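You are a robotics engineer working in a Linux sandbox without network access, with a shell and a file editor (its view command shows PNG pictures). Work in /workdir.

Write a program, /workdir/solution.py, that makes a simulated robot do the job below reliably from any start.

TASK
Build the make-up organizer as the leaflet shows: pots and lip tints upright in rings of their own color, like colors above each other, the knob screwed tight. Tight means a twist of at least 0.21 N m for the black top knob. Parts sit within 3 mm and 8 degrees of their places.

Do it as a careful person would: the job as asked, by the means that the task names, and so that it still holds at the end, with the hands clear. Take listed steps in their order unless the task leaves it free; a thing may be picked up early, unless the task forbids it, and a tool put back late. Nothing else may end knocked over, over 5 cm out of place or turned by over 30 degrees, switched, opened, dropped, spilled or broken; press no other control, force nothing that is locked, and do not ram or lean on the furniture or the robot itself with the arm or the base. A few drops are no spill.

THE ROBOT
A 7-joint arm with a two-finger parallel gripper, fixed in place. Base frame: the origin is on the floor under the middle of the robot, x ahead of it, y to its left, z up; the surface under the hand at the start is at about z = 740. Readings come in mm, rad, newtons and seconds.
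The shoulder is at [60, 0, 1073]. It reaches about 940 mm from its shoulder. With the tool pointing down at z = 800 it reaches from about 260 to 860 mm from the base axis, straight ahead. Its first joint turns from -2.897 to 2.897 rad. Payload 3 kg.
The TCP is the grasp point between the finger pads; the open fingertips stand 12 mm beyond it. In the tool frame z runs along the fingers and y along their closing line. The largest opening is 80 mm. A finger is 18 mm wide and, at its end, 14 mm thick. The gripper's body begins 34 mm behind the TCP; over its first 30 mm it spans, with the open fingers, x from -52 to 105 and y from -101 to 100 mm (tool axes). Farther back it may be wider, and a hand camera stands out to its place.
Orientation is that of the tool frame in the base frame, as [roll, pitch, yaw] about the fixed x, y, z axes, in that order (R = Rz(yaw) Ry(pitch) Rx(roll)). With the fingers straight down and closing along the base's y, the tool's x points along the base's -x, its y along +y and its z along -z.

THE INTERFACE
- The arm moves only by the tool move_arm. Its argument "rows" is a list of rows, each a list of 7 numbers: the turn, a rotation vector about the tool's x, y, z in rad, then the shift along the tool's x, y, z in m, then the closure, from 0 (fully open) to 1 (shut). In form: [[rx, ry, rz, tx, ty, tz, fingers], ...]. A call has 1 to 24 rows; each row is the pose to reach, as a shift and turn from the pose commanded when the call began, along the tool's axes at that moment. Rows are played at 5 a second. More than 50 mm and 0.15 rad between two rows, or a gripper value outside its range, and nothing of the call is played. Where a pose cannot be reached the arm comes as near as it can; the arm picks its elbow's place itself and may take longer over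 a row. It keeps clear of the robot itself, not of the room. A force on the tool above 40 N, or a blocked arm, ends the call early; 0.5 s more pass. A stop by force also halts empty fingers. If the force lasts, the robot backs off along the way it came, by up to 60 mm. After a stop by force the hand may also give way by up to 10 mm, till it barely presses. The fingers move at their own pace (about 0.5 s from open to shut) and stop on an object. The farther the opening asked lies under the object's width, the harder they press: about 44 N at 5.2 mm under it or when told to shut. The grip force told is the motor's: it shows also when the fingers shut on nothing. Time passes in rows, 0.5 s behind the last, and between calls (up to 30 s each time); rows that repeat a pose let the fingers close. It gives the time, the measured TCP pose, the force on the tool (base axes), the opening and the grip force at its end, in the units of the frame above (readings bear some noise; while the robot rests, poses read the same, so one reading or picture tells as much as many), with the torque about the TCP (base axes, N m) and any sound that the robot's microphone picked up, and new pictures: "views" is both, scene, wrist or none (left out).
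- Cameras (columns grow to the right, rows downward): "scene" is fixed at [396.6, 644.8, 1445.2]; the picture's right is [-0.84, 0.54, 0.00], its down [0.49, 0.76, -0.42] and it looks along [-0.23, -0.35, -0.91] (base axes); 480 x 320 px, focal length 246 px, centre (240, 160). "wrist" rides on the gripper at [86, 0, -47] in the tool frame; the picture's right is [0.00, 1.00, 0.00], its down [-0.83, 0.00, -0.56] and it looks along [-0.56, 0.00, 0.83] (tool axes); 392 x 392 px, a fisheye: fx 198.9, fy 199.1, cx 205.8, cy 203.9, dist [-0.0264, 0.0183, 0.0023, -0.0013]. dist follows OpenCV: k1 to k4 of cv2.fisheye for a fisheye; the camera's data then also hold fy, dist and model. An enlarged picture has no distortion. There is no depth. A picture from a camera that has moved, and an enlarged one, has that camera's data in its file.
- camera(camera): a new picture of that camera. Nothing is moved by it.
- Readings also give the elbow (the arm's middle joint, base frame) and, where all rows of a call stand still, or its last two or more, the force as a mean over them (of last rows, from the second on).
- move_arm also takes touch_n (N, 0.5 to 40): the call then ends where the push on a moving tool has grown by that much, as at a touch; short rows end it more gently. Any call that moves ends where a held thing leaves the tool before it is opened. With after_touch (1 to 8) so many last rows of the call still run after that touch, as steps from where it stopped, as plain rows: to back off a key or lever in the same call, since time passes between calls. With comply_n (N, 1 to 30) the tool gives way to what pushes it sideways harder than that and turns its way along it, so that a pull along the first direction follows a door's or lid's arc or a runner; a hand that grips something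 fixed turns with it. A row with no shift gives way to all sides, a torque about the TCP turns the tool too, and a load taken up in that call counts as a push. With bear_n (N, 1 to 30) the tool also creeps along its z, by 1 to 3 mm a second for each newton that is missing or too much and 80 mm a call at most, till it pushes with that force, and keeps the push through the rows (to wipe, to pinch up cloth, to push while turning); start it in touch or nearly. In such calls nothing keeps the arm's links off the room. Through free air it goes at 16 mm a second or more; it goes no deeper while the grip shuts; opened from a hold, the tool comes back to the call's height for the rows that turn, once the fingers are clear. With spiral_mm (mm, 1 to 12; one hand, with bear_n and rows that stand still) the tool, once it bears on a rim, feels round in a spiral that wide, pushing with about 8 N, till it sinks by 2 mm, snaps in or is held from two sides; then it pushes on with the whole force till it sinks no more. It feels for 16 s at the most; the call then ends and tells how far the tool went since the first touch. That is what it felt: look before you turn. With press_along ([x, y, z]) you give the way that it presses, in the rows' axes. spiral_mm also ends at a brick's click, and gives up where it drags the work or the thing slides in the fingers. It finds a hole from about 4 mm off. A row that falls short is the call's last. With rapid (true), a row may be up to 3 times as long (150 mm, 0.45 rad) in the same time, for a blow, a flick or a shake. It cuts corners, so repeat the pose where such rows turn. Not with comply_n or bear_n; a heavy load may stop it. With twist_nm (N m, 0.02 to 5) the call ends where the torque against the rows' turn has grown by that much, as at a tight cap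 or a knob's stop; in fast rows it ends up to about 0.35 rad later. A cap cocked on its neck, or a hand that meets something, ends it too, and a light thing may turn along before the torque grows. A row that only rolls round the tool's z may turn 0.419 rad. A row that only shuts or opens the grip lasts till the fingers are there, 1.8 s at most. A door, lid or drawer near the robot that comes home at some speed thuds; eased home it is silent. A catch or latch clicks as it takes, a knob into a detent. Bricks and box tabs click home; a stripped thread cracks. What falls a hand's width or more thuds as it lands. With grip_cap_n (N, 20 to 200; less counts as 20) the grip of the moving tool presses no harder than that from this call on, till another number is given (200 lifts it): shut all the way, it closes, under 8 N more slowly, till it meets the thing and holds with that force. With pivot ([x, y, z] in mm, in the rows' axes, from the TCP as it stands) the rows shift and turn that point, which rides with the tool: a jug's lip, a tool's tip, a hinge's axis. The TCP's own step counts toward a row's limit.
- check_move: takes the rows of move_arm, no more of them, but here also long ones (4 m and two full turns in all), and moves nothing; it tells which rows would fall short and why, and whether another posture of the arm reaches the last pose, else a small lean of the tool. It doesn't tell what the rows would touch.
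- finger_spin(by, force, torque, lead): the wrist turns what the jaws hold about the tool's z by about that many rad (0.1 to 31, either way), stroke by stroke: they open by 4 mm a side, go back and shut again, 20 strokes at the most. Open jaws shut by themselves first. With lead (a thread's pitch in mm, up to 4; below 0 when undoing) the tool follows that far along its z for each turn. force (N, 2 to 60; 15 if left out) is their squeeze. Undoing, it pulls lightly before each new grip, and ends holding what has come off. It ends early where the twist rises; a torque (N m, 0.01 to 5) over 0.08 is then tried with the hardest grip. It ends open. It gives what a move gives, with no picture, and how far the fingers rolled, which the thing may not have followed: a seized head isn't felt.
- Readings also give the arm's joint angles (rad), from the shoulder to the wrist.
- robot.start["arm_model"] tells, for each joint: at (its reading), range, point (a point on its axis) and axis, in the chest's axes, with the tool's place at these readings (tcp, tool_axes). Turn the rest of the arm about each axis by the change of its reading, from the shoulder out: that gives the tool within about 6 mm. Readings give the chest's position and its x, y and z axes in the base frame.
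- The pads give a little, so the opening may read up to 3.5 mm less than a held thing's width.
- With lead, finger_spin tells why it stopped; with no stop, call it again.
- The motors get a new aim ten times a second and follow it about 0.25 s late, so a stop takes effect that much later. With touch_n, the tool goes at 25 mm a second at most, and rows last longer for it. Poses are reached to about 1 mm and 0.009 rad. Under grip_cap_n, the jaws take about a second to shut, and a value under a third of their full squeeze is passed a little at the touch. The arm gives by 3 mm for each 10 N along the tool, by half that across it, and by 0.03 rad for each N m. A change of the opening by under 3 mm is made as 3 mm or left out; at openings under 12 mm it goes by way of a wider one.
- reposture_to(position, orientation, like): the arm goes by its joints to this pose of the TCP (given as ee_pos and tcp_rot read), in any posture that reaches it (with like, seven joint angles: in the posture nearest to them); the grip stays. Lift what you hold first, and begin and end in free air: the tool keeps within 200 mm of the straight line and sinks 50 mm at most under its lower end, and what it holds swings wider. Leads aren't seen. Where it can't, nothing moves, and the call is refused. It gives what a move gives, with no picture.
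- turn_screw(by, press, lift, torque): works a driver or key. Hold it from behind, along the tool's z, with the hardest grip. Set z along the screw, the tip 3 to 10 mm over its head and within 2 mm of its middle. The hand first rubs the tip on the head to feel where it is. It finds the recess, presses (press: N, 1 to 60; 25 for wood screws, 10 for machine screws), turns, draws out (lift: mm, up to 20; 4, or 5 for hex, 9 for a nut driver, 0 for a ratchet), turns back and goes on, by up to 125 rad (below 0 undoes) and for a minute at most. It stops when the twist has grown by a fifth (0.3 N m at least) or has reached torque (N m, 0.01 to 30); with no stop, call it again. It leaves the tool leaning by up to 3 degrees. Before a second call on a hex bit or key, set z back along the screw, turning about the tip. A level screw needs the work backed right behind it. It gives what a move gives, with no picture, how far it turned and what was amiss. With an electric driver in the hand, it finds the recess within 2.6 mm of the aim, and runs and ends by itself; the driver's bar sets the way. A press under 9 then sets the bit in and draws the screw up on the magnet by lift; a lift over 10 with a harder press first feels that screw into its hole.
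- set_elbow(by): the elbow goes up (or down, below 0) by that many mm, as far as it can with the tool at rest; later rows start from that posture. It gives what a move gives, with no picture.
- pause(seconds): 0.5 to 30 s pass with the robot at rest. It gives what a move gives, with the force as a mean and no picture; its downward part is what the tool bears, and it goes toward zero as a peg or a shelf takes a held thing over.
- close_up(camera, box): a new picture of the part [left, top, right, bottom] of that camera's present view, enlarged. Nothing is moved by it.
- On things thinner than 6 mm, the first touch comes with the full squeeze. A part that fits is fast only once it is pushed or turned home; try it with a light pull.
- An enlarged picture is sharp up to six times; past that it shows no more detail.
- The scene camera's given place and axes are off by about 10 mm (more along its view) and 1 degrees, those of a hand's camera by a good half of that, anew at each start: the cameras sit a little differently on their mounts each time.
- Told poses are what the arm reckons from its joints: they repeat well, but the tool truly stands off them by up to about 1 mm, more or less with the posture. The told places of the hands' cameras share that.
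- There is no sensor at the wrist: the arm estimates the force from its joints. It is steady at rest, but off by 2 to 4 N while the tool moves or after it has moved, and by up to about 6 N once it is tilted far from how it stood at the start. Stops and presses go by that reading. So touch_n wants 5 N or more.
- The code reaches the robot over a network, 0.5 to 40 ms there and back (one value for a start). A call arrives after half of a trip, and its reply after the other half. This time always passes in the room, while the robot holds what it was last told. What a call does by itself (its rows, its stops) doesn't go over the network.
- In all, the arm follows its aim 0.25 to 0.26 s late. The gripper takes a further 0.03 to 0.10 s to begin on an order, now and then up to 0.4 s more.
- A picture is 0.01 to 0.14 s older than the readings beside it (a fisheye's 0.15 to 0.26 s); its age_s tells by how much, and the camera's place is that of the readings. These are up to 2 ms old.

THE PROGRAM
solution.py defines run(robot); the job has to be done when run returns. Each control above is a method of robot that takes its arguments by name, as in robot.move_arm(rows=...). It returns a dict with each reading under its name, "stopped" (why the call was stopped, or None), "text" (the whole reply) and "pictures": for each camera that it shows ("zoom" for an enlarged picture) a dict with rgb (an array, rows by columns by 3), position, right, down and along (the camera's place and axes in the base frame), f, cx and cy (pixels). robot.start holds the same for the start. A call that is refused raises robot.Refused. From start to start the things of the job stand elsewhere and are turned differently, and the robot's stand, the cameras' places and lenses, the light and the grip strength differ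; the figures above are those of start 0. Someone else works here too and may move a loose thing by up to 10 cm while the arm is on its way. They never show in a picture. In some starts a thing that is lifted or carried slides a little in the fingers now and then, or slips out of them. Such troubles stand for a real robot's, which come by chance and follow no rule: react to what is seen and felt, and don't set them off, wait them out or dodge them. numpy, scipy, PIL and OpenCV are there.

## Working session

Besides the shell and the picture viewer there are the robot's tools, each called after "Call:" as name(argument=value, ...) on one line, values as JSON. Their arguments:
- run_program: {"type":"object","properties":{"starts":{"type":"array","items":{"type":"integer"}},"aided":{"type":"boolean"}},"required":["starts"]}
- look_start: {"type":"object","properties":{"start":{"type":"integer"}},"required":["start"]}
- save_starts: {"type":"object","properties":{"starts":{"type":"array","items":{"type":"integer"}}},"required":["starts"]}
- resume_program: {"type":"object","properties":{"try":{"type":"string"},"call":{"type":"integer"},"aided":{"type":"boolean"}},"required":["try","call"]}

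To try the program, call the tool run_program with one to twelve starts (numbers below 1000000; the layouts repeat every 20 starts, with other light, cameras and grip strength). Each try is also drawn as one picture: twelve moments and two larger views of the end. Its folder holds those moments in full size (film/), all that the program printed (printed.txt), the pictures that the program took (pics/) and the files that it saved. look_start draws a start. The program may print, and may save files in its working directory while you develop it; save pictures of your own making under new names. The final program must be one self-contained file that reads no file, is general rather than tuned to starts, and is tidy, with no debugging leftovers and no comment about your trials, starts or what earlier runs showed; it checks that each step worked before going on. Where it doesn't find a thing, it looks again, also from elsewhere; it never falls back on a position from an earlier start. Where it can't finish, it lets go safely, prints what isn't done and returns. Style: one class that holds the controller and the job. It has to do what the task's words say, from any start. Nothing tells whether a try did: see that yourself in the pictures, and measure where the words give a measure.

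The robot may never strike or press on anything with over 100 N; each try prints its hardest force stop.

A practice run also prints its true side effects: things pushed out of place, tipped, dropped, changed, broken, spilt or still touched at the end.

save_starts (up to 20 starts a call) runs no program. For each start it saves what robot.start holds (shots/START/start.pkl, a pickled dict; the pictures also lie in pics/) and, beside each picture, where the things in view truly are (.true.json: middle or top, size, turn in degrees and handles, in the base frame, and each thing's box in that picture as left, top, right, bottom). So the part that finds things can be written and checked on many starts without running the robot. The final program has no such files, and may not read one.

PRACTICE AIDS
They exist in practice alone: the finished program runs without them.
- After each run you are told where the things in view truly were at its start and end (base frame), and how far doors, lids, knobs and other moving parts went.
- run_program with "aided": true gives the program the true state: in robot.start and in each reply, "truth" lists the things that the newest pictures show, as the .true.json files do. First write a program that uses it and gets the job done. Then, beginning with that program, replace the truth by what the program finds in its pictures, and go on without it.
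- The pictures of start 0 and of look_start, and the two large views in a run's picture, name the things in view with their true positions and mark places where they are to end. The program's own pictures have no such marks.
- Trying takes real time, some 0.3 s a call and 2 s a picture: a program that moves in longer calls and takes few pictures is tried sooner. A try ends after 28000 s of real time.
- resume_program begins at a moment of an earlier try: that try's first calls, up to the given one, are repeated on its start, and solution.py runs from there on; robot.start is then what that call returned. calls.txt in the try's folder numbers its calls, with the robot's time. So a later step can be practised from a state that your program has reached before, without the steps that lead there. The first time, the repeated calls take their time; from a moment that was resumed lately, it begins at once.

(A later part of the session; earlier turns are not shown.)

```bash
cd /workdir && wc -l src/*.py dev/*.py && cat src/a_geom.py src/b_model.py
```

```text
   173 src/a_geom.py
   194 src/b_model.py
   240 src/c_hand.py
   190 src/d_vision.py
   287 src/e_find.py
   212 src/f_plan.py
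   292 src/g_job.py
     2 dev/c0.py
    19 dev/e1.py
    32 dev/e2.py
    20 dev/e3.py
     5 dev/ed.py
    37 dev/fit0.py
    51 dev/lib0.py
    11 dev/mont.py
    47 dev/off.py
    10 dev/show.py
   138 dev/wrap.py
    23 dev/x1.py
    21 dev/x2.py
    14 dev/x3.py
     9 dev/x4.py
     8 dev/x5.py
    17 dev/x6.py
    40 dev/x7.py
    41 dev/x8.py
    36 dev/xl.py
  2169 total
"""Builds the make-up organizer: rails, dividers, pots, tier, collar, knob and lip tints.

Lengths are in mm, angles in rad. The job is planned in the site frame: its origin lies on the
work board under the middle of the organizer, x points away from the robot and z up.
"""
from types import SimpleNamespace as Record

import cv2
import numpy as np
from scipy import ndimage
from scipy.spatial.transform import Rotation

UP = np.array([0.0, 0.0, 1.0])


# ---------------------------------------------------------------- geometry

def pose(position=(0, 0, 0), rotation=np.eye(3)):
    """One pose, or many."""
    matrix = np.zeros(np.broadcast_shapes(np.shape(position)[:-1], np.shape(rotation)[:-2]) + (4, 4))
    matrix[..., :3, :3], matrix[..., :3, 3], matrix[..., 3, 3] = rotation, position, 1
    return matrix


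def turn(vector):
    return Rotation.from_rotvec(vector).as_matrix()


def turn_of(rotation):
    return Rotation.from_matrix(rotation).as_rotvec()


def yaw(angle):
    c, s = np.cos(angle), np.sin(angle)
    return np.array([[c, -s, 0], [s, c, 0], [0, 0, 1]])


def nudge(x):
    """The pose for six numbers: a shift and a rotation vector."""
    return pose(x[:3], turn(x[3:6]))


def inv(matrix):
    return pose(-matrix[:3, 3] @ matrix[:3, :3], matrix[:3, :3].T)


def carry(matrix, points):
    """The points as moved by a pose, or by each of many poses."""
    moved = np.asarray(points) @ np.swapaxes(matrix[..., :3, :3], -1, -2)
    return moved + (matrix[:3, 3] if matrix.ndim == 2 else matrix[..., None, :3, 3])


def unit(vector):
    return vector / np.maximum(np.linalg.norm(vector, axis=-1, keepdims=True), 1e-9)


def wrap(angle, middle=0.0):
    return (angle - middle + np.pi) % (2 * np.pi) + middle - np.pi


def swing(a, b):
    """The smallest rotation that takes the unit vector a to b."""
    axis = np.cross(a, b)
    if np.linalg.norm(axis) < 1e-7 and a @ b < 0:
        axis = 1e-9 * unit(np.cross(a, [0.3, 0.8, 0.5]))
    return turn(axis / max(np.linalg.norm(axis), 1e-12) * np.arctan2(np.linalg.norm(axis), a @ b))


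def downward(heading, lean=0.0):
    """Tool axes with the fingers down and the camera facing heading; a lean lifts the camera."""
    return yaw(heading) @ turn([0, lean, 0]) @ np.diag([-1.0, 1.0, -1.0])


def block(x, y, z, angle=0.0, rounding=0.0):
    """A solid from its three ranges, turned about the z axis, with rounded upright edges."""
    middle = yaw(angle)[:2, :2] @ [np.mean(x), np.mean(y)]
    return [*middle, angle, np.ptp(x) / 2, np.ptp(y) / 2, rounding, min(z), max(z)]


def drum(x, y, radius, z):
    return [x, y, 0.0, radius, radius, radius, min(z), max(z)]


def slid(solids, matrix):
    """The solids as moved by a level shift and turn."""
    return [[*carry(matrix, [x, y, 0])[:2], angle + np.arctan2(matrix[1, 0], matrix[0, 0]), *rest]
            for x, y, angle, *rest in solids]


def in_solids(points, solids):
    """The x and y of each point in the axes of each solid."""
    dx, dy = points[:, None, 0] - solids[:, 0], points[:, None, 1] - solids[:, 1]
    c, s = np.cos(solids[:, 2]), np.sin(solids[:, 2])
    return dx * c + dy * s, dy * c - dx * s


def beside(points, solids):
    """The level distance of each point from each solid's outline, negative inside."""
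    x, y = in_solids(points, solids)
    x, y = abs(x) - solids[:, 3] + solids[:, 5], abs(y) - solids[:, 4] + solids[:, 5]
    return np.hypot(x.clip(0), y.clip(0)) + np.minimum(np.maximum(x, y), 0) - solids[:, 5]


def free_run(eye, points, solids):
    """The share of the way from the eye to each point that lies before the first solid."""
    solids = np.asarray(solids, float)
    half = np.c_[solids[:, 3:5] - 0.2 * solids[:, 5:6], (solids[:, 7] - solids[:, 6]) / 2] - 0.2
    enter, leave = 0.0, np.inf
    for size, start, end in zip(half.T, *[(*in_solids(p, solids), p[:, 2:] - solids[:, 6:].mean(1))
                                          for p in (eye[None], points)]):
        ray = np.where(abs(end - start) < 1e-9, 1e-9, end - start)
        a, b = (-size - start) / ray, (size - start) / ray
        enter, leave = np.maximum(enter, np.minimum(a, b)), np.minimum(leave, np.maximum(a, b))
    return np.where(leave > enter, enter, np.inf).min(1)


def gaps(points, solids, cap=15.0):
    """The distance of each point from the nearest solid, all taken to reach down to the floor."""
    flat = points.reshape(-1, 3)
    low, high = flat.min(0) - cap, flat.max(0) + cap
    x, y, z = flat.T.copy()
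    nearest = np.full(len(flat), float(cap))
    for solid in np.asarray(solids, float):
        span = abs(yaw(solid[2])[:2, :2]) @ solid[3:5]
        if solid[7] > low[2] and (solid[:2] + span > low[:2]).all() and (solid[:2] - span < high[:2]).all():
            near = np.flatnonzero((z < solid[7] + cap) & (abs(x - solid[0]) < span[0] + cap)
                                  & (abs(y - solid[1]) < span[1] + cap))
            side, above = beside(flat[near], solid[None])[:, 0], z[near] - solid[7]
            gap = np.hypot(side.clip(0), above.clip(0)) + np.maximum(side, above).clip(None, 0)
            nearest[near] = np.minimum(nearest[near], gap)
    return nearest.reshape(points.shape[:-1])


def circle(count):
    angles = (np.arange(count) + 0.37) * 2 * np.pi / count
    return np.c_[np.cos(angles), np.sin(angles)]


def rectangle(length, width):
    return np.array([[1, -1], [1, 1], [-1, 1], [-1, -1]]) * [length / 2, width / 2]


def lattice(*axes):
    return np.stack(np.meshgrid(*axes, indexing='ij'), -1).reshape(-1, len(axes)).astype(float)


def shell(x, y, z, spacing):
    """Points on the faces of a box."""
    points = lattice(*[np.linspace(*r, int(np.ceil(np.ptp(r) / spacing)) + 1) for r in (x, y, z)])
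    return points[((points == points.min(0)) | (points == points.max(0))).any(1)]


def raised(matrix, height):
    return pose((0, 0, height)) @ matrix


def between(start, end, shares):
    spin = turn_of(end[:3, :3] @ start[:3, :3].T)
    return [pose(start[:3, 3] + s * (end[:3, 3] - start[:3, 3]), turn(s * spin) @ start[:3, :3]) for s in shares]


def apart(a, b):
    """The distance and the angle between two poses."""
    return np.linalg.norm(a[:3, 3] - b[:3, 3]), np.linalg.norm(turn_of(a[:3, :3] @ b[:3, :3].T))


def robust_step(jacobian, misses, prior, scale):
    """The step that explains the misses, outliers aside, and keeps prior + step near to zero."""
    step = np.zeros(len(prior))
    for _ in range(4):
        weighed = jacobian.T / (1 + ((jacobian @ step - misses) / scale) ** 2) / scale ** 2
        step = np.linalg.solve(weighed @ jacobian + np.eye(len(prior)), weighed @ misses - prior)
    return step


# ---------------------------------------------------------------- colors and shapes

COLORS = ('red', 'pink', 'purple', 'orange', 'white', 'black', 'brass', 'walnut', 'wood', 'plain')
WOOD, PLAIN = COLORS.index('wood'), COLORS.index('plain')
# The way in Lab space in which each ring color stands out from wood; all else is told by lightness.
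CONTRAST = np.array([(0, 0.95, -0.3), (0, 0.45, -0.9), (0, 0.5, -0.86), (0, 0.75, 0.65)] + [(1, 0, 0)] * 6)


def likeness(hsv, board_hue):
    """How well each pixel goes with each of COLORS, from -1 to 1."""
    hue, strength, light = cv2.split(hsv)
    hue = (hue + 180) % 360 - 180

    def over(value, limit, soft):
        return np.clip((value - limit) / soft, -1, 1)

    def hues(low, high):
        return np.minimum(over(hue, low, 4), over(high, hue, 4))

    def every(*tests):
        return np.min(tests, 0)

    lit = over(light, 0.1, 0.04)
    glare = every(over(light, 0.85, 0.05), over(0.3, strength, 0.1)).clip(None, 0.2)
    sheen = every(over(light, 0.72, 0.05), over(strength, 0.02, 0.05)).clip(None, 0.05)
    maps = [np.max([glare, every(hues(-28, 11), sheen), every(hues(-16, 11), over(strength, 0.55, 0.12), lit)], 0),
            np.maximum(glare, every(hues(-78, 3), over(strength, 0.04, 0.03), over(0.66, strength, 0.08),
                                    over(light, 0.22, 0.08))),
            np.max([glare, every(hues(-110, -55), sheen), every(hues(-110, -55), over(strength, 0.3, 0.1), lit)], 0),
            np.max([glare, every(hues(board_hue + 3, 70), sheen), every(
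                hues(12, 55), over(strength + (light - 0.8).clip(0), 0.66, 0.08), over(light, 0.25, 0.08))], 0),
            every(over(np.where(abs(hue - 10) < 60, 0.36, 0.14), strength, 0.08), over(light, 0.2, 0.08)),
            np.max([over(0.14, light, 0.05), every(over(0.2, strength, 0.1), 0.1 + 0.3 * over(0.45, light, 0.1)),
                    every(hues(-180, -60), over(0.4, strength, 0.1), over(0.5, light, 0.1)).clip(None, 0.5)], 0),
            np.max([glare, every(hues(10, 75), over(strength, 0.7, 0.1), lit), over(0.2, light, 0.05).clip(None, 0),
                    every(hues(board_hue + 6, 110), over(strength, 0.25, 0.1)).clip(None, 0.1)], 0),
            np.maximum(over(0.08, light, 0.03).clip(None, 0.2), every(
                over(board_hue + np.interp(light, (0.05, 0.16, 0.55, 1), (-11, -4.7, -4.7, 1)), hue, 1.7),
                over(hue, board_hue + np.interp(light, (0.1, 0.25), (-30, -17)), 4), over(strength, 0.2, 0.06)))]
    return np.dstack(maps + [0 * hue] * 2).astype(np.float32)


def lathe(outline, profile, at=(0, 0)):
    """Edge and surface samples of a body. The profile gives, from the bottom up, rows of the
    outline's scale, the height, and the color of the face that follows."""
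    scale, height = np.array([row[:2] for row in profile], float).T
    nodes = np.dstack([scale[:, None, None] * outline + at, np.tile(height[:, None], len(outline))])
    ahead = np.roll(nodes, -1, 1)
    area = np.cross(ahead[1:] - nodes[:-1], nodes[1:] - ahead[:-1]) / 2
    normal = unit(area)
    color = np.tile([[COLORS.index(row[2])] for row in profile[:-1]], len(outline))
    outer = np.tile(np.diff(height)[:, None] > -1e-6, len(outline))
    faces = np.dstack([normal, color, outer])
    edges = []
    for group in ((nodes[1:-1], ahead[1:-1], faces[1:], faces[:-1]),
                  (nodes[:-1], nodes[1:], np.roll(faces, 1, 1), faces)):
        for start, end, left, right in zip(*[a.reshape(-1, a.shape[-1]) for a in group]):
            along, bend = unit(end - start), left[:3] @ right[:3]
            sharp = bend < (0.75 if min(abs(left[2]), abs(right[2])) < 0.1 else 0.5)
            fold = left[3] != right[3] or sharp and np.cross(left[:3], right[:3]) @ along > 0
            if fold or bend < 0.9999:
                length = np.linalg.norm(end - start)
                count = int(np.clip(length / 2.5, 6 if len(outline) == 4 and length > 3 else 1, 30))
                edges += [[*(start + share * (end - start)), *along, *left[:4], *right[:4], fold, left[4] * right[4]]
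                          for share in np.linspace(0, 1, count + 2)[1:-1]]
    size = (np.linalg.norm(area, axis=2) * (color < WOOD) * outer).ravel()
    count = int(size.sum() / 4)
    i, j = np.divmod(np.searchsorted(np.cumsum(size), (np.arange(count) + 0.5) * 4), len(outline))
    u, v = np.random.default_rng(0).random((2, count, 1))
    points = (nodes[i, j] * u + ahead[i, j] * (1 - u)) * v + (nodes[i + 1, j] * u + ahead[i + 1, j] * (1 - u)) * (1 - v)
    return np.array(edges), np.c_[points, normal[i, j], color[i, j]]


def shape(*bodies, signed=False):
    """Bodies put together. A signed shape is of light wood and rings, lit from above."""
    edges, skin = [np.vstack(samples) for samples in zip(*bodies)]
    if signed:
        edges = edges[(edges[:, 9] != WOOD) | (edges[:, 8] > 0.9)]
    skin = skin[np.random.default_rng(0).permutation(len(skin))[:220]]
    return Record(points=edges[:, :3], along=edges[:, 3:6], left=edges[:, 6:10], right=edges[:, 10:14],
                  fold=edges[:, 14] > 0, outer=edges[:, 15] > 0, signed=signed,
                  skin=skin[:, :3], normals=skin[:, 3:6], colors=skin[:, 6].astype(int))


def slab(length, width, z, color, at=(0, 0)):
    return lathe(rectangle(length, width), [(0, z[0], color), (1, z[0], color), (1, z[1], color), (0, z[1])], at)


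# ---------------------------------------------------------------- the kit

TABLE, PLATE, POST_TOP, TIER_SEAT, TENON_TOP, HUB_TOP, ROD_TOP = -12.0, 14.0, 46.0, 66.2, 87.0, 88.0, 113.0
CORNERS = {'red': (-1, -1), 'purple': (-1, 1), 'pink': (1, -1), 'orange': (1, 1)}
QUARTERS = np.arange(4) * np.pi / 2
POT_RING, TINT_RING = 42.0, 31.8
ROUND = circle(40)

BASE_BLOCKS = [block((-89.7, 89.7), (-89.7, 89.7), (0, PLATE)), block((-6.6, 6.6), (-6.6, 6.6), (0, TENON_TOP))] + [
    block(x, y, (0, top), angle) for angle in QUARTERS for x, y, top in (
        ((77, 89.4), (77, 89.4), POST_TOP), ((3.1, 13.3), (3.1, 13.3), TIER_SEAT),
        ((60.4, 71.6), (3.1, 7.7), 26), ((60.4, 71.6), (-7.7, -3.1), 26))]
BASE_SOLIDS = BASE_BLOCKS + [drum(0, 0, 3, (0, ROD_TOP))] + [
    block(x, (70.8 * side, 77 * side), (0, POST_TOP), angle)
    for angle in QUARTERS for side in (1, -1) for x in ((72.9, 78), (84.2, 89.4))]
BASE = shape(*[slab(*(abs(yaw(b[2])[:2, :2]) @ b[3:5] * 2), b[6:], 'wood', b[:2]) for b in BASE_BLOCKS],
             *[lathe(ROUND, [(0, PLATE, 'plain'), (24.8, PLATE, c), (24.8, 18.7, c), (21.2, 18.7, c),
                             (21.2, 14.5, c), (0, 14.5)], np.multiply(at, POT_RING)) for c, at in CORNERS.items()],
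             signed=True)
ROWS = (145, 180, 215, 250)
HOLDERS = {'rail': [(65, y) for y in ROWS], 'divider': [(-90, y) for y in ROWS]}
# The table, and the work board with its tint rack, its pin and the clips that hold the rails and dividers.
BOARD_SOLIDS = [block((-2000, 2000), (-2000, 2000), (-100, TABLE)), block((-157.5, 157.5), (-275, 275), (TABLE, 0)),
                block((-152, -120), (-94, 94), (0, 20)), drum(135, 38, 4, (0, 12))] + [
    block((x - 5, x + 5), (y - 8.2, y + 8.2), (0, 12)) for x in (-108, -72, 15, 115) for y in ROWS]
GROUND = BOARD_SOLIDS[:2] + BASE_BLOCKS
CLIP_JAWS = [block((x - 5, x + 5), (y + 3.2 * side, y + 8.2 * side), (0, 12))
             for x in (-108, -72, 15, 115) for y in ROWS for side in (1, -1)]
ZONES = [(70, -220), (-130, -250), (-170, 0), (-60, 190), (140, 30)]
OUTSKIRTS = [(-40, 380), (-40, -420)]
EDGE = -230.0
OVERHANG = 4.5
THREAD = 6.3
SURE = 0.38
# Where a part is aimed, along and across it, at each new try to put it in.
SHIFTS = [(0, 0), (-1, 0), (1, 0), (0, 0), (0, 0.8), (0, -0.8), (2.2, 0.4), (-2.2, -0.4)]
# The turns that leave a rail or divider as it was.
FLIPS = pose(rotation=turn(np.vstack([np.zeros(3), np.pi * np.eye(3)])))
# The ways in which a rough fit of one may be off: along its length, or rolled about a long edge.
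NEAR_MISSES = [pose((shift, 0, 0)) for shift in np.arange(-45, 46, 6)] + [
    pose((0, 0, edge), turn([roll, 0, 0])) @ pose((0, 0, -edge))
    for edge in (-15, 0, 15) for roll in (-0.9, -0.45, 0.45, 0.9, 1.57)]

# For each kind: the stretch of its z axis along which the pads may press, the height of its middle
# when in place, the height at which it enters that place, and the slant from which it rights itself.
KINDS = {'rail': ((-15, 15), PLATE + 15, POST_TOP, 0), 'divider': ((-23, 23), PLATE + 23, TIER_SEAT, 0),
         'pot': ((-14, 15), PLATE + 16, 19.0, 0.3), 'tier': ((-7, 11), TIER_SEAT + 11, TENON_TOP, 0),
         'collar': ((-7, 7), HUB_TOP + 7, ROD_TOP, 0.45), 'knob': ((-7, 6.3), HUB_TOP + 25, ROD_TOP, 0.3),
         'tint': ((-33, 34), TIER_SEAT + 39, TIER_SEAT + 18.2, 0)}
# The kinds that look much the same however they lie.
SQUAT = ('collar', 'knob')
# How a part may be put down, from the goal back to the first step of righting it. A rail or divider that
# has fallen flat may be propped on the board's rim and then pushed upright against it.
STANCES = dict.fromkeys(HOLDERS, ('place', 'stand', 'prop', 'lie'))
# Poses along the board's rim, with y pointing off the board.
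RIM = np.array([pose(rotation=yaw(angle)) @ pose((along, out, 0))
                for angle, half, out in zip(QUARTERS, (157.5, 275) * 2, (275, 157.5) * 2)
                for along in np.linspace(60 - half, half - 60, int(half / 12))])


def leaflet(foot, angle):
    """Steps that cover the leaflet, which leans back behind the board."""
    return [block((foot + 0.55 * z, foot + 400), (-500, 500), (TABLE + z, TABLE + z + 12), angle)
            for z in range(0, 264, 12)]


def kit():
    """The parts in the leaflet's order. The origin of each is its middle; width is that of the place to grip."""
    def part(kind, color, size, width, *bodies):
        stretch, level, entry, slant = KINDS[kind]
        flat = kind in HOLDERS
        return Record(kind=kind, color=color, name=f'{color} {kind}', size=np.array(size, float), width=width,
                      shape=shape(*bodies, signed=kind == 'tier'), stretch=stretch, level=level, entry=entry,
                      stances=STANCES.get(kind, ('place', 'stand', 'lie', 'upend')),
                      slant=slant, flat=flat, round=not flat and kind != 'tier', pose=None, seen=None, done=False)

    def turned(kind, color, diameter, height, profile):
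        return part(kind, color, (diameter, diameter, height), diameter,
                    lathe(ROUND, [(r, z - height / 2, *rest) for r, z, *rest in profile]))

    def plate(kind, color, length, height):
        top, short = height / 2, 1 - 3.4 / length
        profile = [(0, -top), (short, -top), (1, 1.7 - top), (1, top - 1.7), (short, top), (0, top)]
        return part(kind, color, (length, 5, height), 5,
                    lathe(rectangle(length, 5), [(*row, color) for row in profile]))

    parts = [plate('rail', 'walnut', 152, 30) for _ in range(4)] + [plate('divider', 'white', 69, 46) for _ in range(4)]
    parts += [turned('pot', c, 40, 32, [(0, 0, 'white'), (18.2, 0, 'white'), (20, 1.8, 'white'), (20, 19.5, c),
                                        (20, 31, c), (19.2, 32, c), (0, 32)]) for c in CORNERS]
    parts.append(part(
        'tier', 'purple', (125, 125, 22), 33.4,
        lathe(circle(60), [(0, -11, 'wood'), (62.5, -11, 'wood'), (62.5, -6.7, 'wood'), (0, -6.7)]),
        lathe(ROUND, [(16.8, -6.7, 'wood'), (16.8, 10.9, 'wood'), (0, 10.9)]),
        lathe(rectangle(14.5, 14.5), [(1.1, 10.9, 'wood'), (1, 10.9, 'plain'), (0, 10.9)]),
        *[lathe(ROUND, [(0, -6.7, 'plain'), (13.4, -6.7, c), (13.4, 7.2, c), (9.8, 7.2, c), (9.8, 0)],
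                np.multiply(at, TINT_RING)) for c, at in CORNERS.items()]))
    parts[-1].name = 'tier'
    parts.append(turned('collar', 'brass', 22, 14, [(0, 0, 'plain'), (3.5, 0, 'brass'), (11, 0, 'brass'),
                                                    (11, 14, 'brass'), (3.5, 14, 'plain'), (0, 14)]))
    parts.append(turned('knob', 'black', 30, 22, [(0, 0, 'plain'), (4.25, 0, 'black'), (11, 0, 'plain'), (15, 3.9, 'black'),
                                                  (15, 17, 'black'), (14, 18.6, 'black'), (8, 22, 'black'), (0, 22)]))
    parts += [turned('tint', c, 19, 70, [(0, 0, 'black'), (8.2, 0, 'black'), (9.45, 1.3, 'black'), (9.45, 26.2, 'plain'),
                                         (9.5, 31.1, c), (9.5, 69, c), (8.3, 70, c), (0, 70)]) for c in CORNERS]
    return parts
```

```bash
cd /workdir && cat src/c_hand.py src/d_vision.py
```

```text
# ---------------------------------------------------------------- the hand

CAMERA, VIEW = np.array([86.0, 0, -47]), np.array([-0.56, 0, 0.83])
HAND_BODY = np.vstack([
    shell((-28, 28), (-104, 104), (-100, -33), 9)[::2], shell((-28, 28), (-104, 104), (-34, -32), 6),
    shell((-54, -28), (-18, 18), (-80, -40), 6), shell((-46, 46), (-94, 46), (-190, -105), 22),
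    carry(pose((91, 0, -61), turn([0, -0.59, 0])), shell((-14.5, 14.5), (-14.5, 14.5), (-14.5, 14.5), 6)),
    carry(pose((55, 0, -77), turn([0, -0.43, 0])), shell((-28, 28), (-9, 9), (-8, 8), 7))])
PAD = lattice(np.arange(-8.25, 9, 1.5), [0], np.arange(-8.25, 12, 1.5))


def hand_points(opening):
    """Points on the hand, in the tool frame."""
    finger = shell((-9.5, 9.5), (0, 14), (-33, 12), 4.8)
    finger[:, 1] = opening / 2 + finger[:, 1] * np.interp(finger[:, 2], (-20, -3), (26 / 14, 1))
    return np.vstack([finger, finger * [1, -1, 1], HAND_BODY])


def hand_solids(opening):
    """What of the hand stands in its camera's view, in the tool frame."""
    half = opening / 2
    return [block((-23, 23), (-102, 102), (-100, -34.5))] + [
        block((-11.5, 11.5), np.multiply(y, side), z) for side in (1, -1)
        for y, z in (((half - 1, half + 21), (-11, 14)), ((half + 3, half + 29), (-34, -7)))]


class Organizer:
    """The controller and the job. A step that goes wrong raises RuntimeError and is tried anew."""

    def __init__(self, robot):
        self.robot = robot
        self.reading = robot.start
        self.site = pose((0, 0, 752))
        self.base, self.mount = np.eye(4), np.eye(4)
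        self.board_hue = 28.0
        self.aim = self.tool()
        self.opening, self.headroom = 80.0, 0.0
        self.fixtures, self.leaflet = [], []
        self.parts = kit()
        self.tier = next(part for part in self.parts if part.kind == 'tier')
        self.held = self.grip = None
        self.random = np.random.default_rng(0)

    # ------------------------------------------------------------ the arm

    def tool(self):
        rotation = Rotation.from_euler('xyz', self.reading['tcp_rot']).as_matrix()
        return inv(self.site) @ pose(self.reading['ee_pos'], rotation)

    def set_site(self, site):
        self.aim = inv(site) @ self.site @ self.aim
        self.site = site

    def shoulder(self):
        start = self.robot.start
        return carry(inv(self.site), np.add(start['chest position'], start['arm_model']['point'][0]))

    def arm_at(self, angles):
        """The tool's pose, the joints' axes and points on them, for each row of joint angles."""
        model = self.robot.start['arm_model']
        frame = inv(self.site) @ pose(np.tile(self.robot.start['chest position'], (len(angles), 1)))
        axes, points = [], []
        for change, axis, point in zip((angles - model['at']).T, model['axis'], model['point']):
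            axes.append(frame[:, :3, :3] @ axis)
            points.append(frame[:, :3, :3] @ point + frame[:, :3, 3])
            rotation = turn(np.outer(change, unit(np.array(axis))))
            frame = frame @ pose(point - rotation @ point, rotation)
        return frame @ pose(model['tcp'], np.transpose(model['tool_axes'])), np.stack(axes, 1), np.stack(points, 1)

    def postures(self, tools):
        """Elbow-up joint angles for the tool poses, and how far each keeps from the arm's limits."""
        tools = np.asarray(tools)
        limits = np.array(self.robot.start['arm_model']['range'])
        outward = (tools[:, :3, 3] - 200 * tools[:, :3, 2] - self.shoulder()) @ self.site[:3, :3].T
        across = tools[:, :3, 1] @ self.site[:3, :3].T
        angles = np.tile([0, 0.4, 0, 2.0, 0, 0.9, 0], (len(tools), 1))
        angles[:, 0] = np.arctan2(outward[:, 1], outward[:, 0])
        angles[:, 6] = wrap(angles[:, 0] - np.arctan2(-across[:, 0], across[:, 1]), limits[6].mean())
        ease = np.array([1, 1, 0.3, 1, 0.6, 1, 1])
        for _ in range(16):
            now, axes, points = self.arm_at(angles)
            miss = np.c_[(tools - now)[:, :3, 3] / 300, turn_of(tools[:, :3, :3] @ now[:, :3, :3].swapaxes(1, 2))]
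            effect = np.dstack([np.cross(axes, now[:, None, :3, 3] - points) / 300, axes]) * ease[:, None]
            step = ease * (effect @ np.linalg.solve(effect.swapaxes(1, 2) @ effect + 1e-4 * np.eye(6), miss[..., None]))[..., 0]
            angles += step / np.maximum(1, abs(step).max(1, keepdims=True) / 0.4)
        margins = np.c_[angles - limits[:, 0], limits[:, 1] - angles + [0, 0, 0, 0.1, 0, 0, 0], angles[:, 3] - 0.5,
                        1 - abs(angles[:, 2]), 2 - abs(angles[:, 4])]
        return angles, np.where(abs(miss).max(1) < 1e-3, margins.min(1), -1)

    def rows(self, poses):
        steps = inv(self.aim) @ np.asarray(poses)
        closure = np.full(len(steps), np.clip(1 - self.opening / 80, 0, 1))
        turns = turn_of(steps[:, :3, :3])
        for last, this in zip(turns, turns[1:]):
            this += unit(this) * 2 * np.pi * np.round((last - this) @ unit(this) / (2 * np.pi))
        return np.c_[turns, steps[:, :3, 3] / 1000, closure].tolist()

    def play(self, poses, **options):
        """Plays the poses as rows and tells whether a touch, if one was asked for, ended them."""
        for first in range(0, len(poses), 20):
            way = np.array([self.aim, *poses[first:first + 20]])
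            self.reading = self.robot.move_arm(rows=self.rows(way[1:]), views='none', **options)
            stopped, tool = self.reading['stopped'], self.tool()
            self.aim = way[-1]
            if stopped:
                fine = [p for a, b in zip(way, way[1:]) for p in between(a, b, np.linspace(0, 1, 21))]
                self.aim = min(fine, key=lambda p: np.dot(apart(p, tool), (1, 50)))
            distance, angle = apart(self.aim, tool)
            if distance > (8 if options else 4) or angle > 0.04:
                self.aim = tool
            if self.held and self.reading['opening'] < self.grip.opening - 2.5:
                lost, self.held = self.held, None
                lost.seen = (tool @ inv(self.grip.pose))[:3, 3]
                raise RuntimeError(f'the {lost.name} slipped out of the fingers')
            if stopped and 'as much as was asked' in stopped:
                return True
            if stopped or 'out of reach' in self.reading['text']:
                self.headroom = min(self.headroom + 25 * bool(stopped), 75)
                raise RuntimeError(f'a move was cut short: {stopped or "out of reach"}')
        return False

    def line(self, end, step=40.0, start=None):
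        start = self.aim if start is None else start
        distance, angle = apart(start, end)
        count = int(max(distance / step, angle / 0.14)) + 1
        return between(start, end, np.arange(1, count + 1) / count)

    def go(self, end, step=40.0, rest=1, **options):
        return self.play(self.line(end, step) + [end] * rest, **options)

    def set_jaws(self, opening):
        self.opening = opening
        self.play([self.aim] * 3)

    def settle(self, goal, lever=0.0):
        """Brings the tool to the goal in spite of the joints' friction, by coming in from the same
        side again and again. The lever is how far from the tool an error of angle matters."""
        side = np.cross(UP, unit(goal[:3, 3] - self.shoulder()))
        offset = pose(2 * side + 7 * UP, turn(0.016 * UP + 0.012 * np.cross(side, UP)))
        aim = goal
        for _ in range(3):
            away = pose(aim[:3, 3] + offset[:3, 3], offset[:3, :3] @ aim[:3, :3])
            self.play(self.line(away) + [away] + between(away, aim, (0.55, 0.9, 1)))
            tool = self.tool()
            shift, spin = (goal - tool)[:3, 3], turn_of(goal[:3, :3] @ tool[:3, :3].T)
            if np.linalg.norm(shift[:2] + lever * np.cross(spin, -UP)[:2] / 3) < 0.3 and abs(spin[2]) * lever < 0.3:
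                break
            aim = pose(self.aim[:3, 3] + 0.8 * shift, turn(0.8 * spin) @ self.aim[:3, :3])

    def route(self, start, end):
        """The poses of a way up, across over all that stands there, and down."""
        distance, angle = apart(start, end)
        (first, last), _ = self.postures([start, end])
        count = int(max(distance / 20, abs(last - first).max() / 0.09, angle / 0.09)) + 2
        shares = (1 - np.cos(np.linspace(0, np.pi, count + 1)))[:, None] / 2
        way = self.arm_at(first + shares * (last - first))[0]
        way[:, :3, 3] = start[:3, 3] + shares * (end - start)[:3, 3]
        way[0], way[-1] = start, end
        points = carry(way, self.load_points(max(self.opening, self.reading['opening'])))
        lifts = np.zeros(len(way))
        floor = (55 if self.held else 85) + self.headroom
        while (low := (gaps(points + lifts[:, None, None] * UP, self.obstacles(self.held), 14).min(1) < 14)
               | (points[..., 2].min(1) + lifts < floor)).any():
            lifts += 6 * low
        heights = ndimage.maximum_filter1d(way[:, 2, 3] + lifts, 3)
        way[:, 2, 3] = np.minimum(np.maximum.accumulate(heights), np.maximum.accumulate(heights[::-1])[::-1])
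        return [*way, end]

    def straighten(self):
        """Brings the elbow back up, high over the table, if it has swung aside."""
        angles = np.array(self.reading['joint angles'])
        if abs(angles[1]) < 0.15 or abs(self.postures([self.tool()])[0][0] - angles).max() < 0.65:
            return
        spot = self.aim[:3, 3]
        high = self.route(self.aim, pose((min(spot[0], 100), spot[1], max(spot[2], 260)), self.aim[:3, :3]))
        self.follow(high)
        goal = self.site @ self.aim
        self.reading = self.robot.reposture_to(position=goal[:3, 3].tolist(), like=self.postures([self.aim])[0][0].tolist(),
                                               orientation=Rotation.from_matrix(goal[:3, :3]).as_euler('xyz').tolist())

    def follow(self, way):
        poses = []
        for stop in way[:-1]:
            poses += self.line(stop, start=poses[-1] if poses else None)
        self.play(poses + [poses[-1]] + self.line(way[-1], 25, poses[-1]) + [way[-1]] * 2)

    def travel(self, end, opening=None):
        self.straighten()
        way = self.route(self.aim, end)
        if opening is not None:
            if apart(way[0], self.aim)[0] > 1:
                self.go(way[0], rest=0)
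            self.opening = opening
            way = self.route(self.aim, end)
        self.follow(way)

    def reachable(self, *tools):
        """Whether the robot itself finds that it can go through these poses."""
        self.straighten()
        way = []
        for end in tools:
            route = self.route(way[-1] if way else self.aim, end)
            way += [route[k] for k in np.linspace(0, len(route) - 2, 6).astype(int)] + [end]
        try:
            return 'short' not in self.robot.check_move(rows=self.rows(way))['text']
        except self.robot.Refused:
            return False

    # ------------------------------------------------------------ what stands in the way

    @staticmethod
    def solids_of(part, placed):
        """Upright solids that hold the part at the given pose."""
        x, y, z = placed[:3, 3]
        if part.kind == 'tier' and placed[2, 2] > 0.98:
            rings = carry(placed, [(*np.multiply(at, TINT_RING), 0) for at in CORNERS.values()])
            return [drum(x, y, 62.5, (z - 11, z - 7)), drum(x, y, 16.7, (z - 7, z + 11))] + [
                drum(*ring[:2], 13.5, (z - 7, z + 7.2)) for ring in rings]
        points = carry(placed, part.shape.points)
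        heights = points[:, 2].min(), points[:, 2].max()
        if not part.flat and abs(placed[2, 2]) > 0.9:
            return [drum(x, y, np.linalg.norm(points[:, :2] - (x, y), axis=1).max(), heights)]
        along = placed[:, 0 if part.flat and abs(placed[2, 0]) < 0.9 else 2]
        angle = np.arctan2(along[1], along[0])
        local = points @ yaw(angle)
        return [block(*[(v.min(), v.max()) for v in local.T[:2]], heights, angle)]

    def loose_solids(self, but=None):
        return [solid for part in self.parts if part.pose is not None and part is not but
                for solid in self.solids_of(part, part.pose)]

    def obstacles(self, but=None):
        return self.fixtures + self.leaflet + self.loose_solids(but)

    def load_points(self, opening):
        """Points on the hand and on what it holds, in the tool frame."""
        points = hand_points(opening)
        return np.vstack([points, carry(inv(self.grip.pose), self.held.shape.points[::2])]) if self.held else points

    # ------------------------------------------------------------ pictures

    def develop(self, shot, wrist=True):
        rgb = shot['rgb'].astype(np.float32) / 255
        axes = Rotation.from_matrix(np.c_[shot['right'], shot['down'], shot['along']]).as_matrix()
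        return Record(told=pose(shot['position'], axes), focal=shot['f'], centre=np.array([shot['cx'], shot['cy']]),
                      lab=cv2.GaussianBlur(cv2.cvtColor(rgb, cv2.COLOR_RGB2Lab), (0, 0), 0.7),
                      hsv=cv2.cvtColor(cv2.GaussianBlur(rgb, (0, 0), 0.9), cv2.COLOR_RGB2HSV), size=np.array(rgb.shape[1::-1]),
                      tool=self.site @ self.tool() if wrist else None, opening=self.reading['opening'], tweak=np.eye(4))

    def eye(self, picture):
        """The pose of the camera that took the picture."""
        mount = np.eye(4) if picture.tool is None else self.mount
        return inv(self.site) @ picture.told @ mount @ picture.tweak

    def snap(self, points, margin):
        """An enlarged picture, by the hand camera, of the points with a margin round them."""
        lens = self.robot.start['pictures']['wrist']
        camera = self.tool() @ pose(CAMERA, np.c_[(0, 1, 0), np.cross(unit(VIEW), (0, 1, 0)), unit(VIEW)]) @ self.mount
        rays = carry(inv(camera), np.atleast_2d(points))
        pixels = [lens['cx'], lens['cy']] + lens['f'] * unit(rays[:, :2]) * np.arccos(unit(rays)[:, 2:])
        room = lens['f'] * np.arctan2(margin, np.linalg.norm(rays, axis=1, keepdims=True))
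        low, high = (pixels - room).min(0), (pixels + room).max(0)
        half = np.clip((high - low).max() / 2, 33, 130)
        middle = np.clip((low + high) / 2, half, np.array(lens['rgb'].shape[1::-1]) - half)
        box = [int(side) for side in (*(middle - half), *(middle + half))]
        return self.develop(self.robot.close_up(camera='wrist', box=box)['pictures']['zoom'])

    def sight(self, picture, points, solids):
        """The share of the way to each point that neither the solids nor the hand block."""
        eye = self.eye(picture)[:3, 3]
        share = free_run(eye, points, solids) if len(solids) else np.full(len(points), np.inf)
        if picture.tool is not None:
            tool = inv(picture.tool) @ self.site
            share = np.minimum(share, free_run(carry(tool, eye), carry(tool, points), hand_solids(picture.opening)))
        return share

    def views(self, pictures, solids):
        """The pictures, each with its camera's pose and the depth at which known things hide the rest."""
        views = []
        for picture in pictures:
            eye = self.eye(picture)
            rays = (lattice(*[np.arange(2, side + 2, 4) for side in picture.size]) - picture.centre) / picture.focal
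            depth, bare = [self.sight(picture, carry(eye, np.c_[rays, np.ones(len(rays))]), some).reshape(-(-picture.size // 4))
                           for some in (solids, solids[:len(self.fixtures + self.leaflet)])]
            views.append(Record(**vars(picture), eye=eye, depth=depth, vacant=depth >= bare,
                                likeness=likeness(picture.hsv, self.board_hue)))
        return views

    @staticmethod
    def pixels(view, points):
        """The rows and columns at which the points appear, and which of them are in plain view."""
        local = carry(inv(view.eye), points)
        pixels = local[..., :2] / local[..., 2:].clip(1) * view.focal + view.centre
        seen = ((pixels >= 0) & (pixels < view.size)).all(-1) & (local[..., 2] > 1)
        u, v = np.moveaxis((pixels * seen[..., None]).astype(int), -1, 0)
        return v, u, seen & (local[..., 2] < view.depth[u // 4, v // 4] + 4)

    def sample(self, view, points, colors):
        """The likeness of the points' pixels to their colors, and how much each counts: a pixel
        that may show a known part says little."""
        v, u, seen = self.pixels(view, points)
        return view.likeness[v, u, colors], seen * np.where(view.vacant[u // 4, v // 4], 1, 0.1)

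    # ------------------------------------------------------------ finding by color

    def seeds(self, color, views, axes):
        """Points of a lattice that show the color from all sides, the clearest first."""
        points = lattice(*axes)
        values, seen = np.array([self.sample(view, points, COLORS.index(color)) for view in views]).swapaxes(0, 1)
        votes = ((values * seen).sum(0) / (seen.sum(0) + 1.5)).reshape([len(axis) for axis in axes]).clip(0)
        votes = ndimage.gaussian_filter(votes, 0.9) - ndimage.gaussian_filter(votes, (7, 7, 0))
        peaks = np.flatnonzero((votes == ndimage.maximum_filter(votes, 5)) & (votes > 0.04))
        return points[peaks[np.argsort(-votes.ravel()[peaks])]]

    def match(self, form, poses, views):
        """For each pose, how well the shape's colors are met on it and missed next to it."""
        points = carry(poses, form.skin[:110])
        normals = form.normals[:110] @ poses[:, :3, :3].swapaxes(1, 2)
        sums = np.zeros((4, len(poses)))
        for view in views:
            facing = (unit(view.eye[:3, 3] - points) * normals).sum(-1)
            inside, seen = self.sample(view, points, form.colors[:110])
            outside, clear = self.sample(view, points + 5 * normals, form.colors[:110])
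            seen, clear = seen * facing.clip(0), clear * (abs(facing) < 0.35)
            sums += [(inside * seen).sum(1), seen.sum(1), (outside.clip(0) * clear).sum(1), clear.sum(1)]
        sunk = (gaps(points, BOARD_SOLIDS[:2]).min(1) + 2).clip(None, 0)
        return sums[0] / (sums[1] + 6) - 0.7 * sums[2] / (sums[3] + 6) + sunk / 15

    def search(self, form, poses, views, shift, spin, roll=0.0):
        """The best match that a shrinking random search finds from the given poses. It shifts and
        spins them along and about the site's axes, and rolls them about their own x."""
        for scale in (1, 1, 0.7, 0.5, 0.35, 0.25):
            noise = self.random.normal(size=(3, 70, 3)) * scale
            parents = poses[np.arange(70) % len(poses)]
            rotations = turn(noise[1] * spin) @ parents[:, :3, :3] @ turn(noise[2] * (roll, 0, 0))
            poses = np.vstack([poses, pose(parents[:, :3, 3] + noise[0] * shift, rotations)])
            scores = self.match(form, poses, views)
            poses = poses[np.argsort(-scores)[:5]]
        return scores.max(), poses[0]

    # ------------------------------------------------------------ measuring by edges

    def measure(self, picture, form, placed, reach, solids, colored=False):
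        """Looks for the shape's edges within reach of where they are expected. Gives the points, the
        way across each edge, how far that way it was found, its slack, and how many were in view."""
        eye = self.eye(picture)
        points, local = carry(placed, form.points), carry(inv(placed), eye[:3, 3])
        rays = unit(local - form.points)
        left, right = (rays * form.left[:, :3]).sum(1), (rays * form.right[:, :3]).sum(1)
        outline = (left * right < 0) & form.outer
        fold = form.fold & (np.minimum(left, right) > 0.12)
        on_left = np.where(outline, left > 0, form.left[:, 2] > form.right[:, 2])
        inner, outer = [np.where(on_left, a[:, 3], b[:, 3]).astype(int)
                        for a, b in ((form.left, form.right), (form.right, form.left))]
        if form.signed:
            inner = np.where(outline, np.minimum(inner, outer), inner)
        camera = carry(inv(eye), points)
        pixels = camera[:, :2] / camera[:, 2:].clip(1) * picture.focal + picture.centre
        use = (outline & (inner < WOOD) if colored else outline | fold) & (camera[:, 2] > 20)
        use = np.flatnonzero(use & ((pixels > 4) & (pixels < picture.size - 4)).all(1))
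        use = use[self.sight(picture, points[use], solids) > 1]
        if not len(use):
            none = np.zeros((0, 3))
            return Record(points=none, across=none, miss=none[:, 0], slack=none[:, 0], outline=none[:, 0], count=0)
        points, camera, pixels, outline, inner, outer = [a[use] for a in (points, camera, pixels, outline, inner, outer)]
        across = unit(np.cross(form.along[use], rays[use])) * np.where(on_left[use], 1, -1)[:, None] @ placed[:3, :3].T
        slope = (across @ eye[:3, :3])[:, :2]
        normal, scale = unit(slope), picture.focal / camera[:, 2] / np.linalg.norm(slope, axis=1)
        span = np.maximum(reach * scale, 2)
        steps = np.arange(-np.ceil(span.max()) - 3, np.ceil(span.max()) + 3.1, 0.5)
        spots = pixels[:, None] + steps[:, None] * normal[:, None] - 0.5
        profile = sum(cv2.remap(picture.lab, (spots + k * normal[:, None, ::-1] * [1, -1]).astype(np.float32), None,
                                cv2.INTER_LINEAR, borderMode=cv2.BORDER_REPLICATE) for k in (-1, 0, 1)) / 3
        change = profile[:, :-2] - profile[:, 2:]
        if form.signed:
            strength = (change * CONTRAST[np.where(outline, inner, WOOD)][:, None]).sum(2)
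            favor = 1
        else:
            strength = np.linalg.norm(change, axis=2)
            u, v = np.moveaxis(np.clip(spots + 0.5, 0, picture.size - 1).astype(int), -1, 0)
            own = picture.likeness[v, u, inner[:, None]] - ~outline[:, None] * picture.likeness[v, u, outer[:, None]]
            favor = np.exp(0.6 * (np.roll(own, 5, 1) - np.roll(own, -5, 1)))[:, 2:-2]
        before, here, after = strength[:, :-2], strength[:, 1:-1], strength[:, 2:]
        offsets = steps[2:-2] / span[:, None]
        score = ((here >= before) & (here > after) & (here > 1.5) & (abs(offsets) <= 1)) * here * favor * np.exp(-offsets ** 2)
        best = np.arange(len(use)), score.argmax(1)
        shift = steps[2:-2][best[1]] + (before - after)[best] / 4 / np.minimum((before - 2 * here + after)[best], -1e-6)
        found = score[best] > 0
        return Record(points=points[found], across=across[found], miss=(shift / scale)[found],
                      slack=np.hypot(0.35, 0.6 / scale)[found], outline=outline[found], count=len(use))

    @staticmethod
    def leverage(edges, frame):
        """How a shift along, and a turn about, the axes of the frame moves the edges."""
        across = edges.across @ frame[:3, :3]
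        return np.c_[across, np.cross(carry(inv(frame), edges.points), across)]

    def fit(self, form, start, pictures, solids, freedom, reaches=(3, 2, 1.2, 1), axes=np.eye(3)):
        """Moves the shape onto its edges, held back by its freedom along and about the axes.
        Gives its pose and the share of its edges that the pictures bear out."""
        state, placed = np.zeros(7), start
        for reach in reaches:
            edges = [self.measure(picture, form, placed, reach, solids) for picture in pictures]
            miss, slack = [np.concatenate([getattr(e, name) for e in edges]) for name in ('miss', 'slack')]
            effect = np.vstack([np.c_[self.leverage(e, pose(placed[:3, 3], axes)) * freedom, 0.1 * e.outline] for e in edges])
            step = robust_step(effect, miss, state, slack * max(1, reach / 1.2))
            state[:6] += step[:6]
            shift, spin = (state[:6] * freedom).reshape(2, 3) @ axes.T
            placed = pose(start[:3, 3] + shift, turn(spin) @ start[:3, :3])
        return placed, np.exp(-((effect @ step - miss) / slack) ** 2).sum() / (sum(e.count for e in edges) + 10)

    def calibrate(self, pictures):
        """Fits the base's place and the camera's seat on the hand to pictures from several sides."""
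        freedom = np.r_[9, 9, 9, 0.003, 0.003, 0.05, 6, 6, 8, 0.01, 0.01, 0.01, [0.3, 0.3, 0.3, 1e-3, 1e-3, 1e-3] * len(pictures)]
        state, site, mount = np.zeros(len(freedom)), self.site, self.mount
        for reach in (10, 8, 6, 4, 3, 2, 1.5, 1.2, 1.2):
            edges = [self.measure(p, BASE, np.eye(4), reach, BASE_SOLIDS, reach > 3) for p in pictures]
            effect = np.vstack([np.c_[self.leverage(e, np.eye(4)),
                                      np.kron(np.r_[1, np.eye(len(pictures))[k]], -self.leverage(e, self.eye(p)))]
                                for k, (e, p) in enumerate(zip(edges, pictures))]) * freedom
            miss, slack = [np.concatenate([getattr(e, name) for e in edges]) for name in ('miss', 'slack')]
            state += robust_step(effect, miss, state, slack * max(1, reach / 1.2))
            changes = [nudge(x) for x in (state * freedom).reshape(-1, 6)]
            self.set_site(site @ changes[0])
            self.mount = mount @ changes[1]
            for picture, tweak in zip(pictures, changes[2:]):
                picture.tweak = tweak
        return np.exp(-(miss / slack) ** 2).sum() / (sum(e.count for e in edges) + 10)
```

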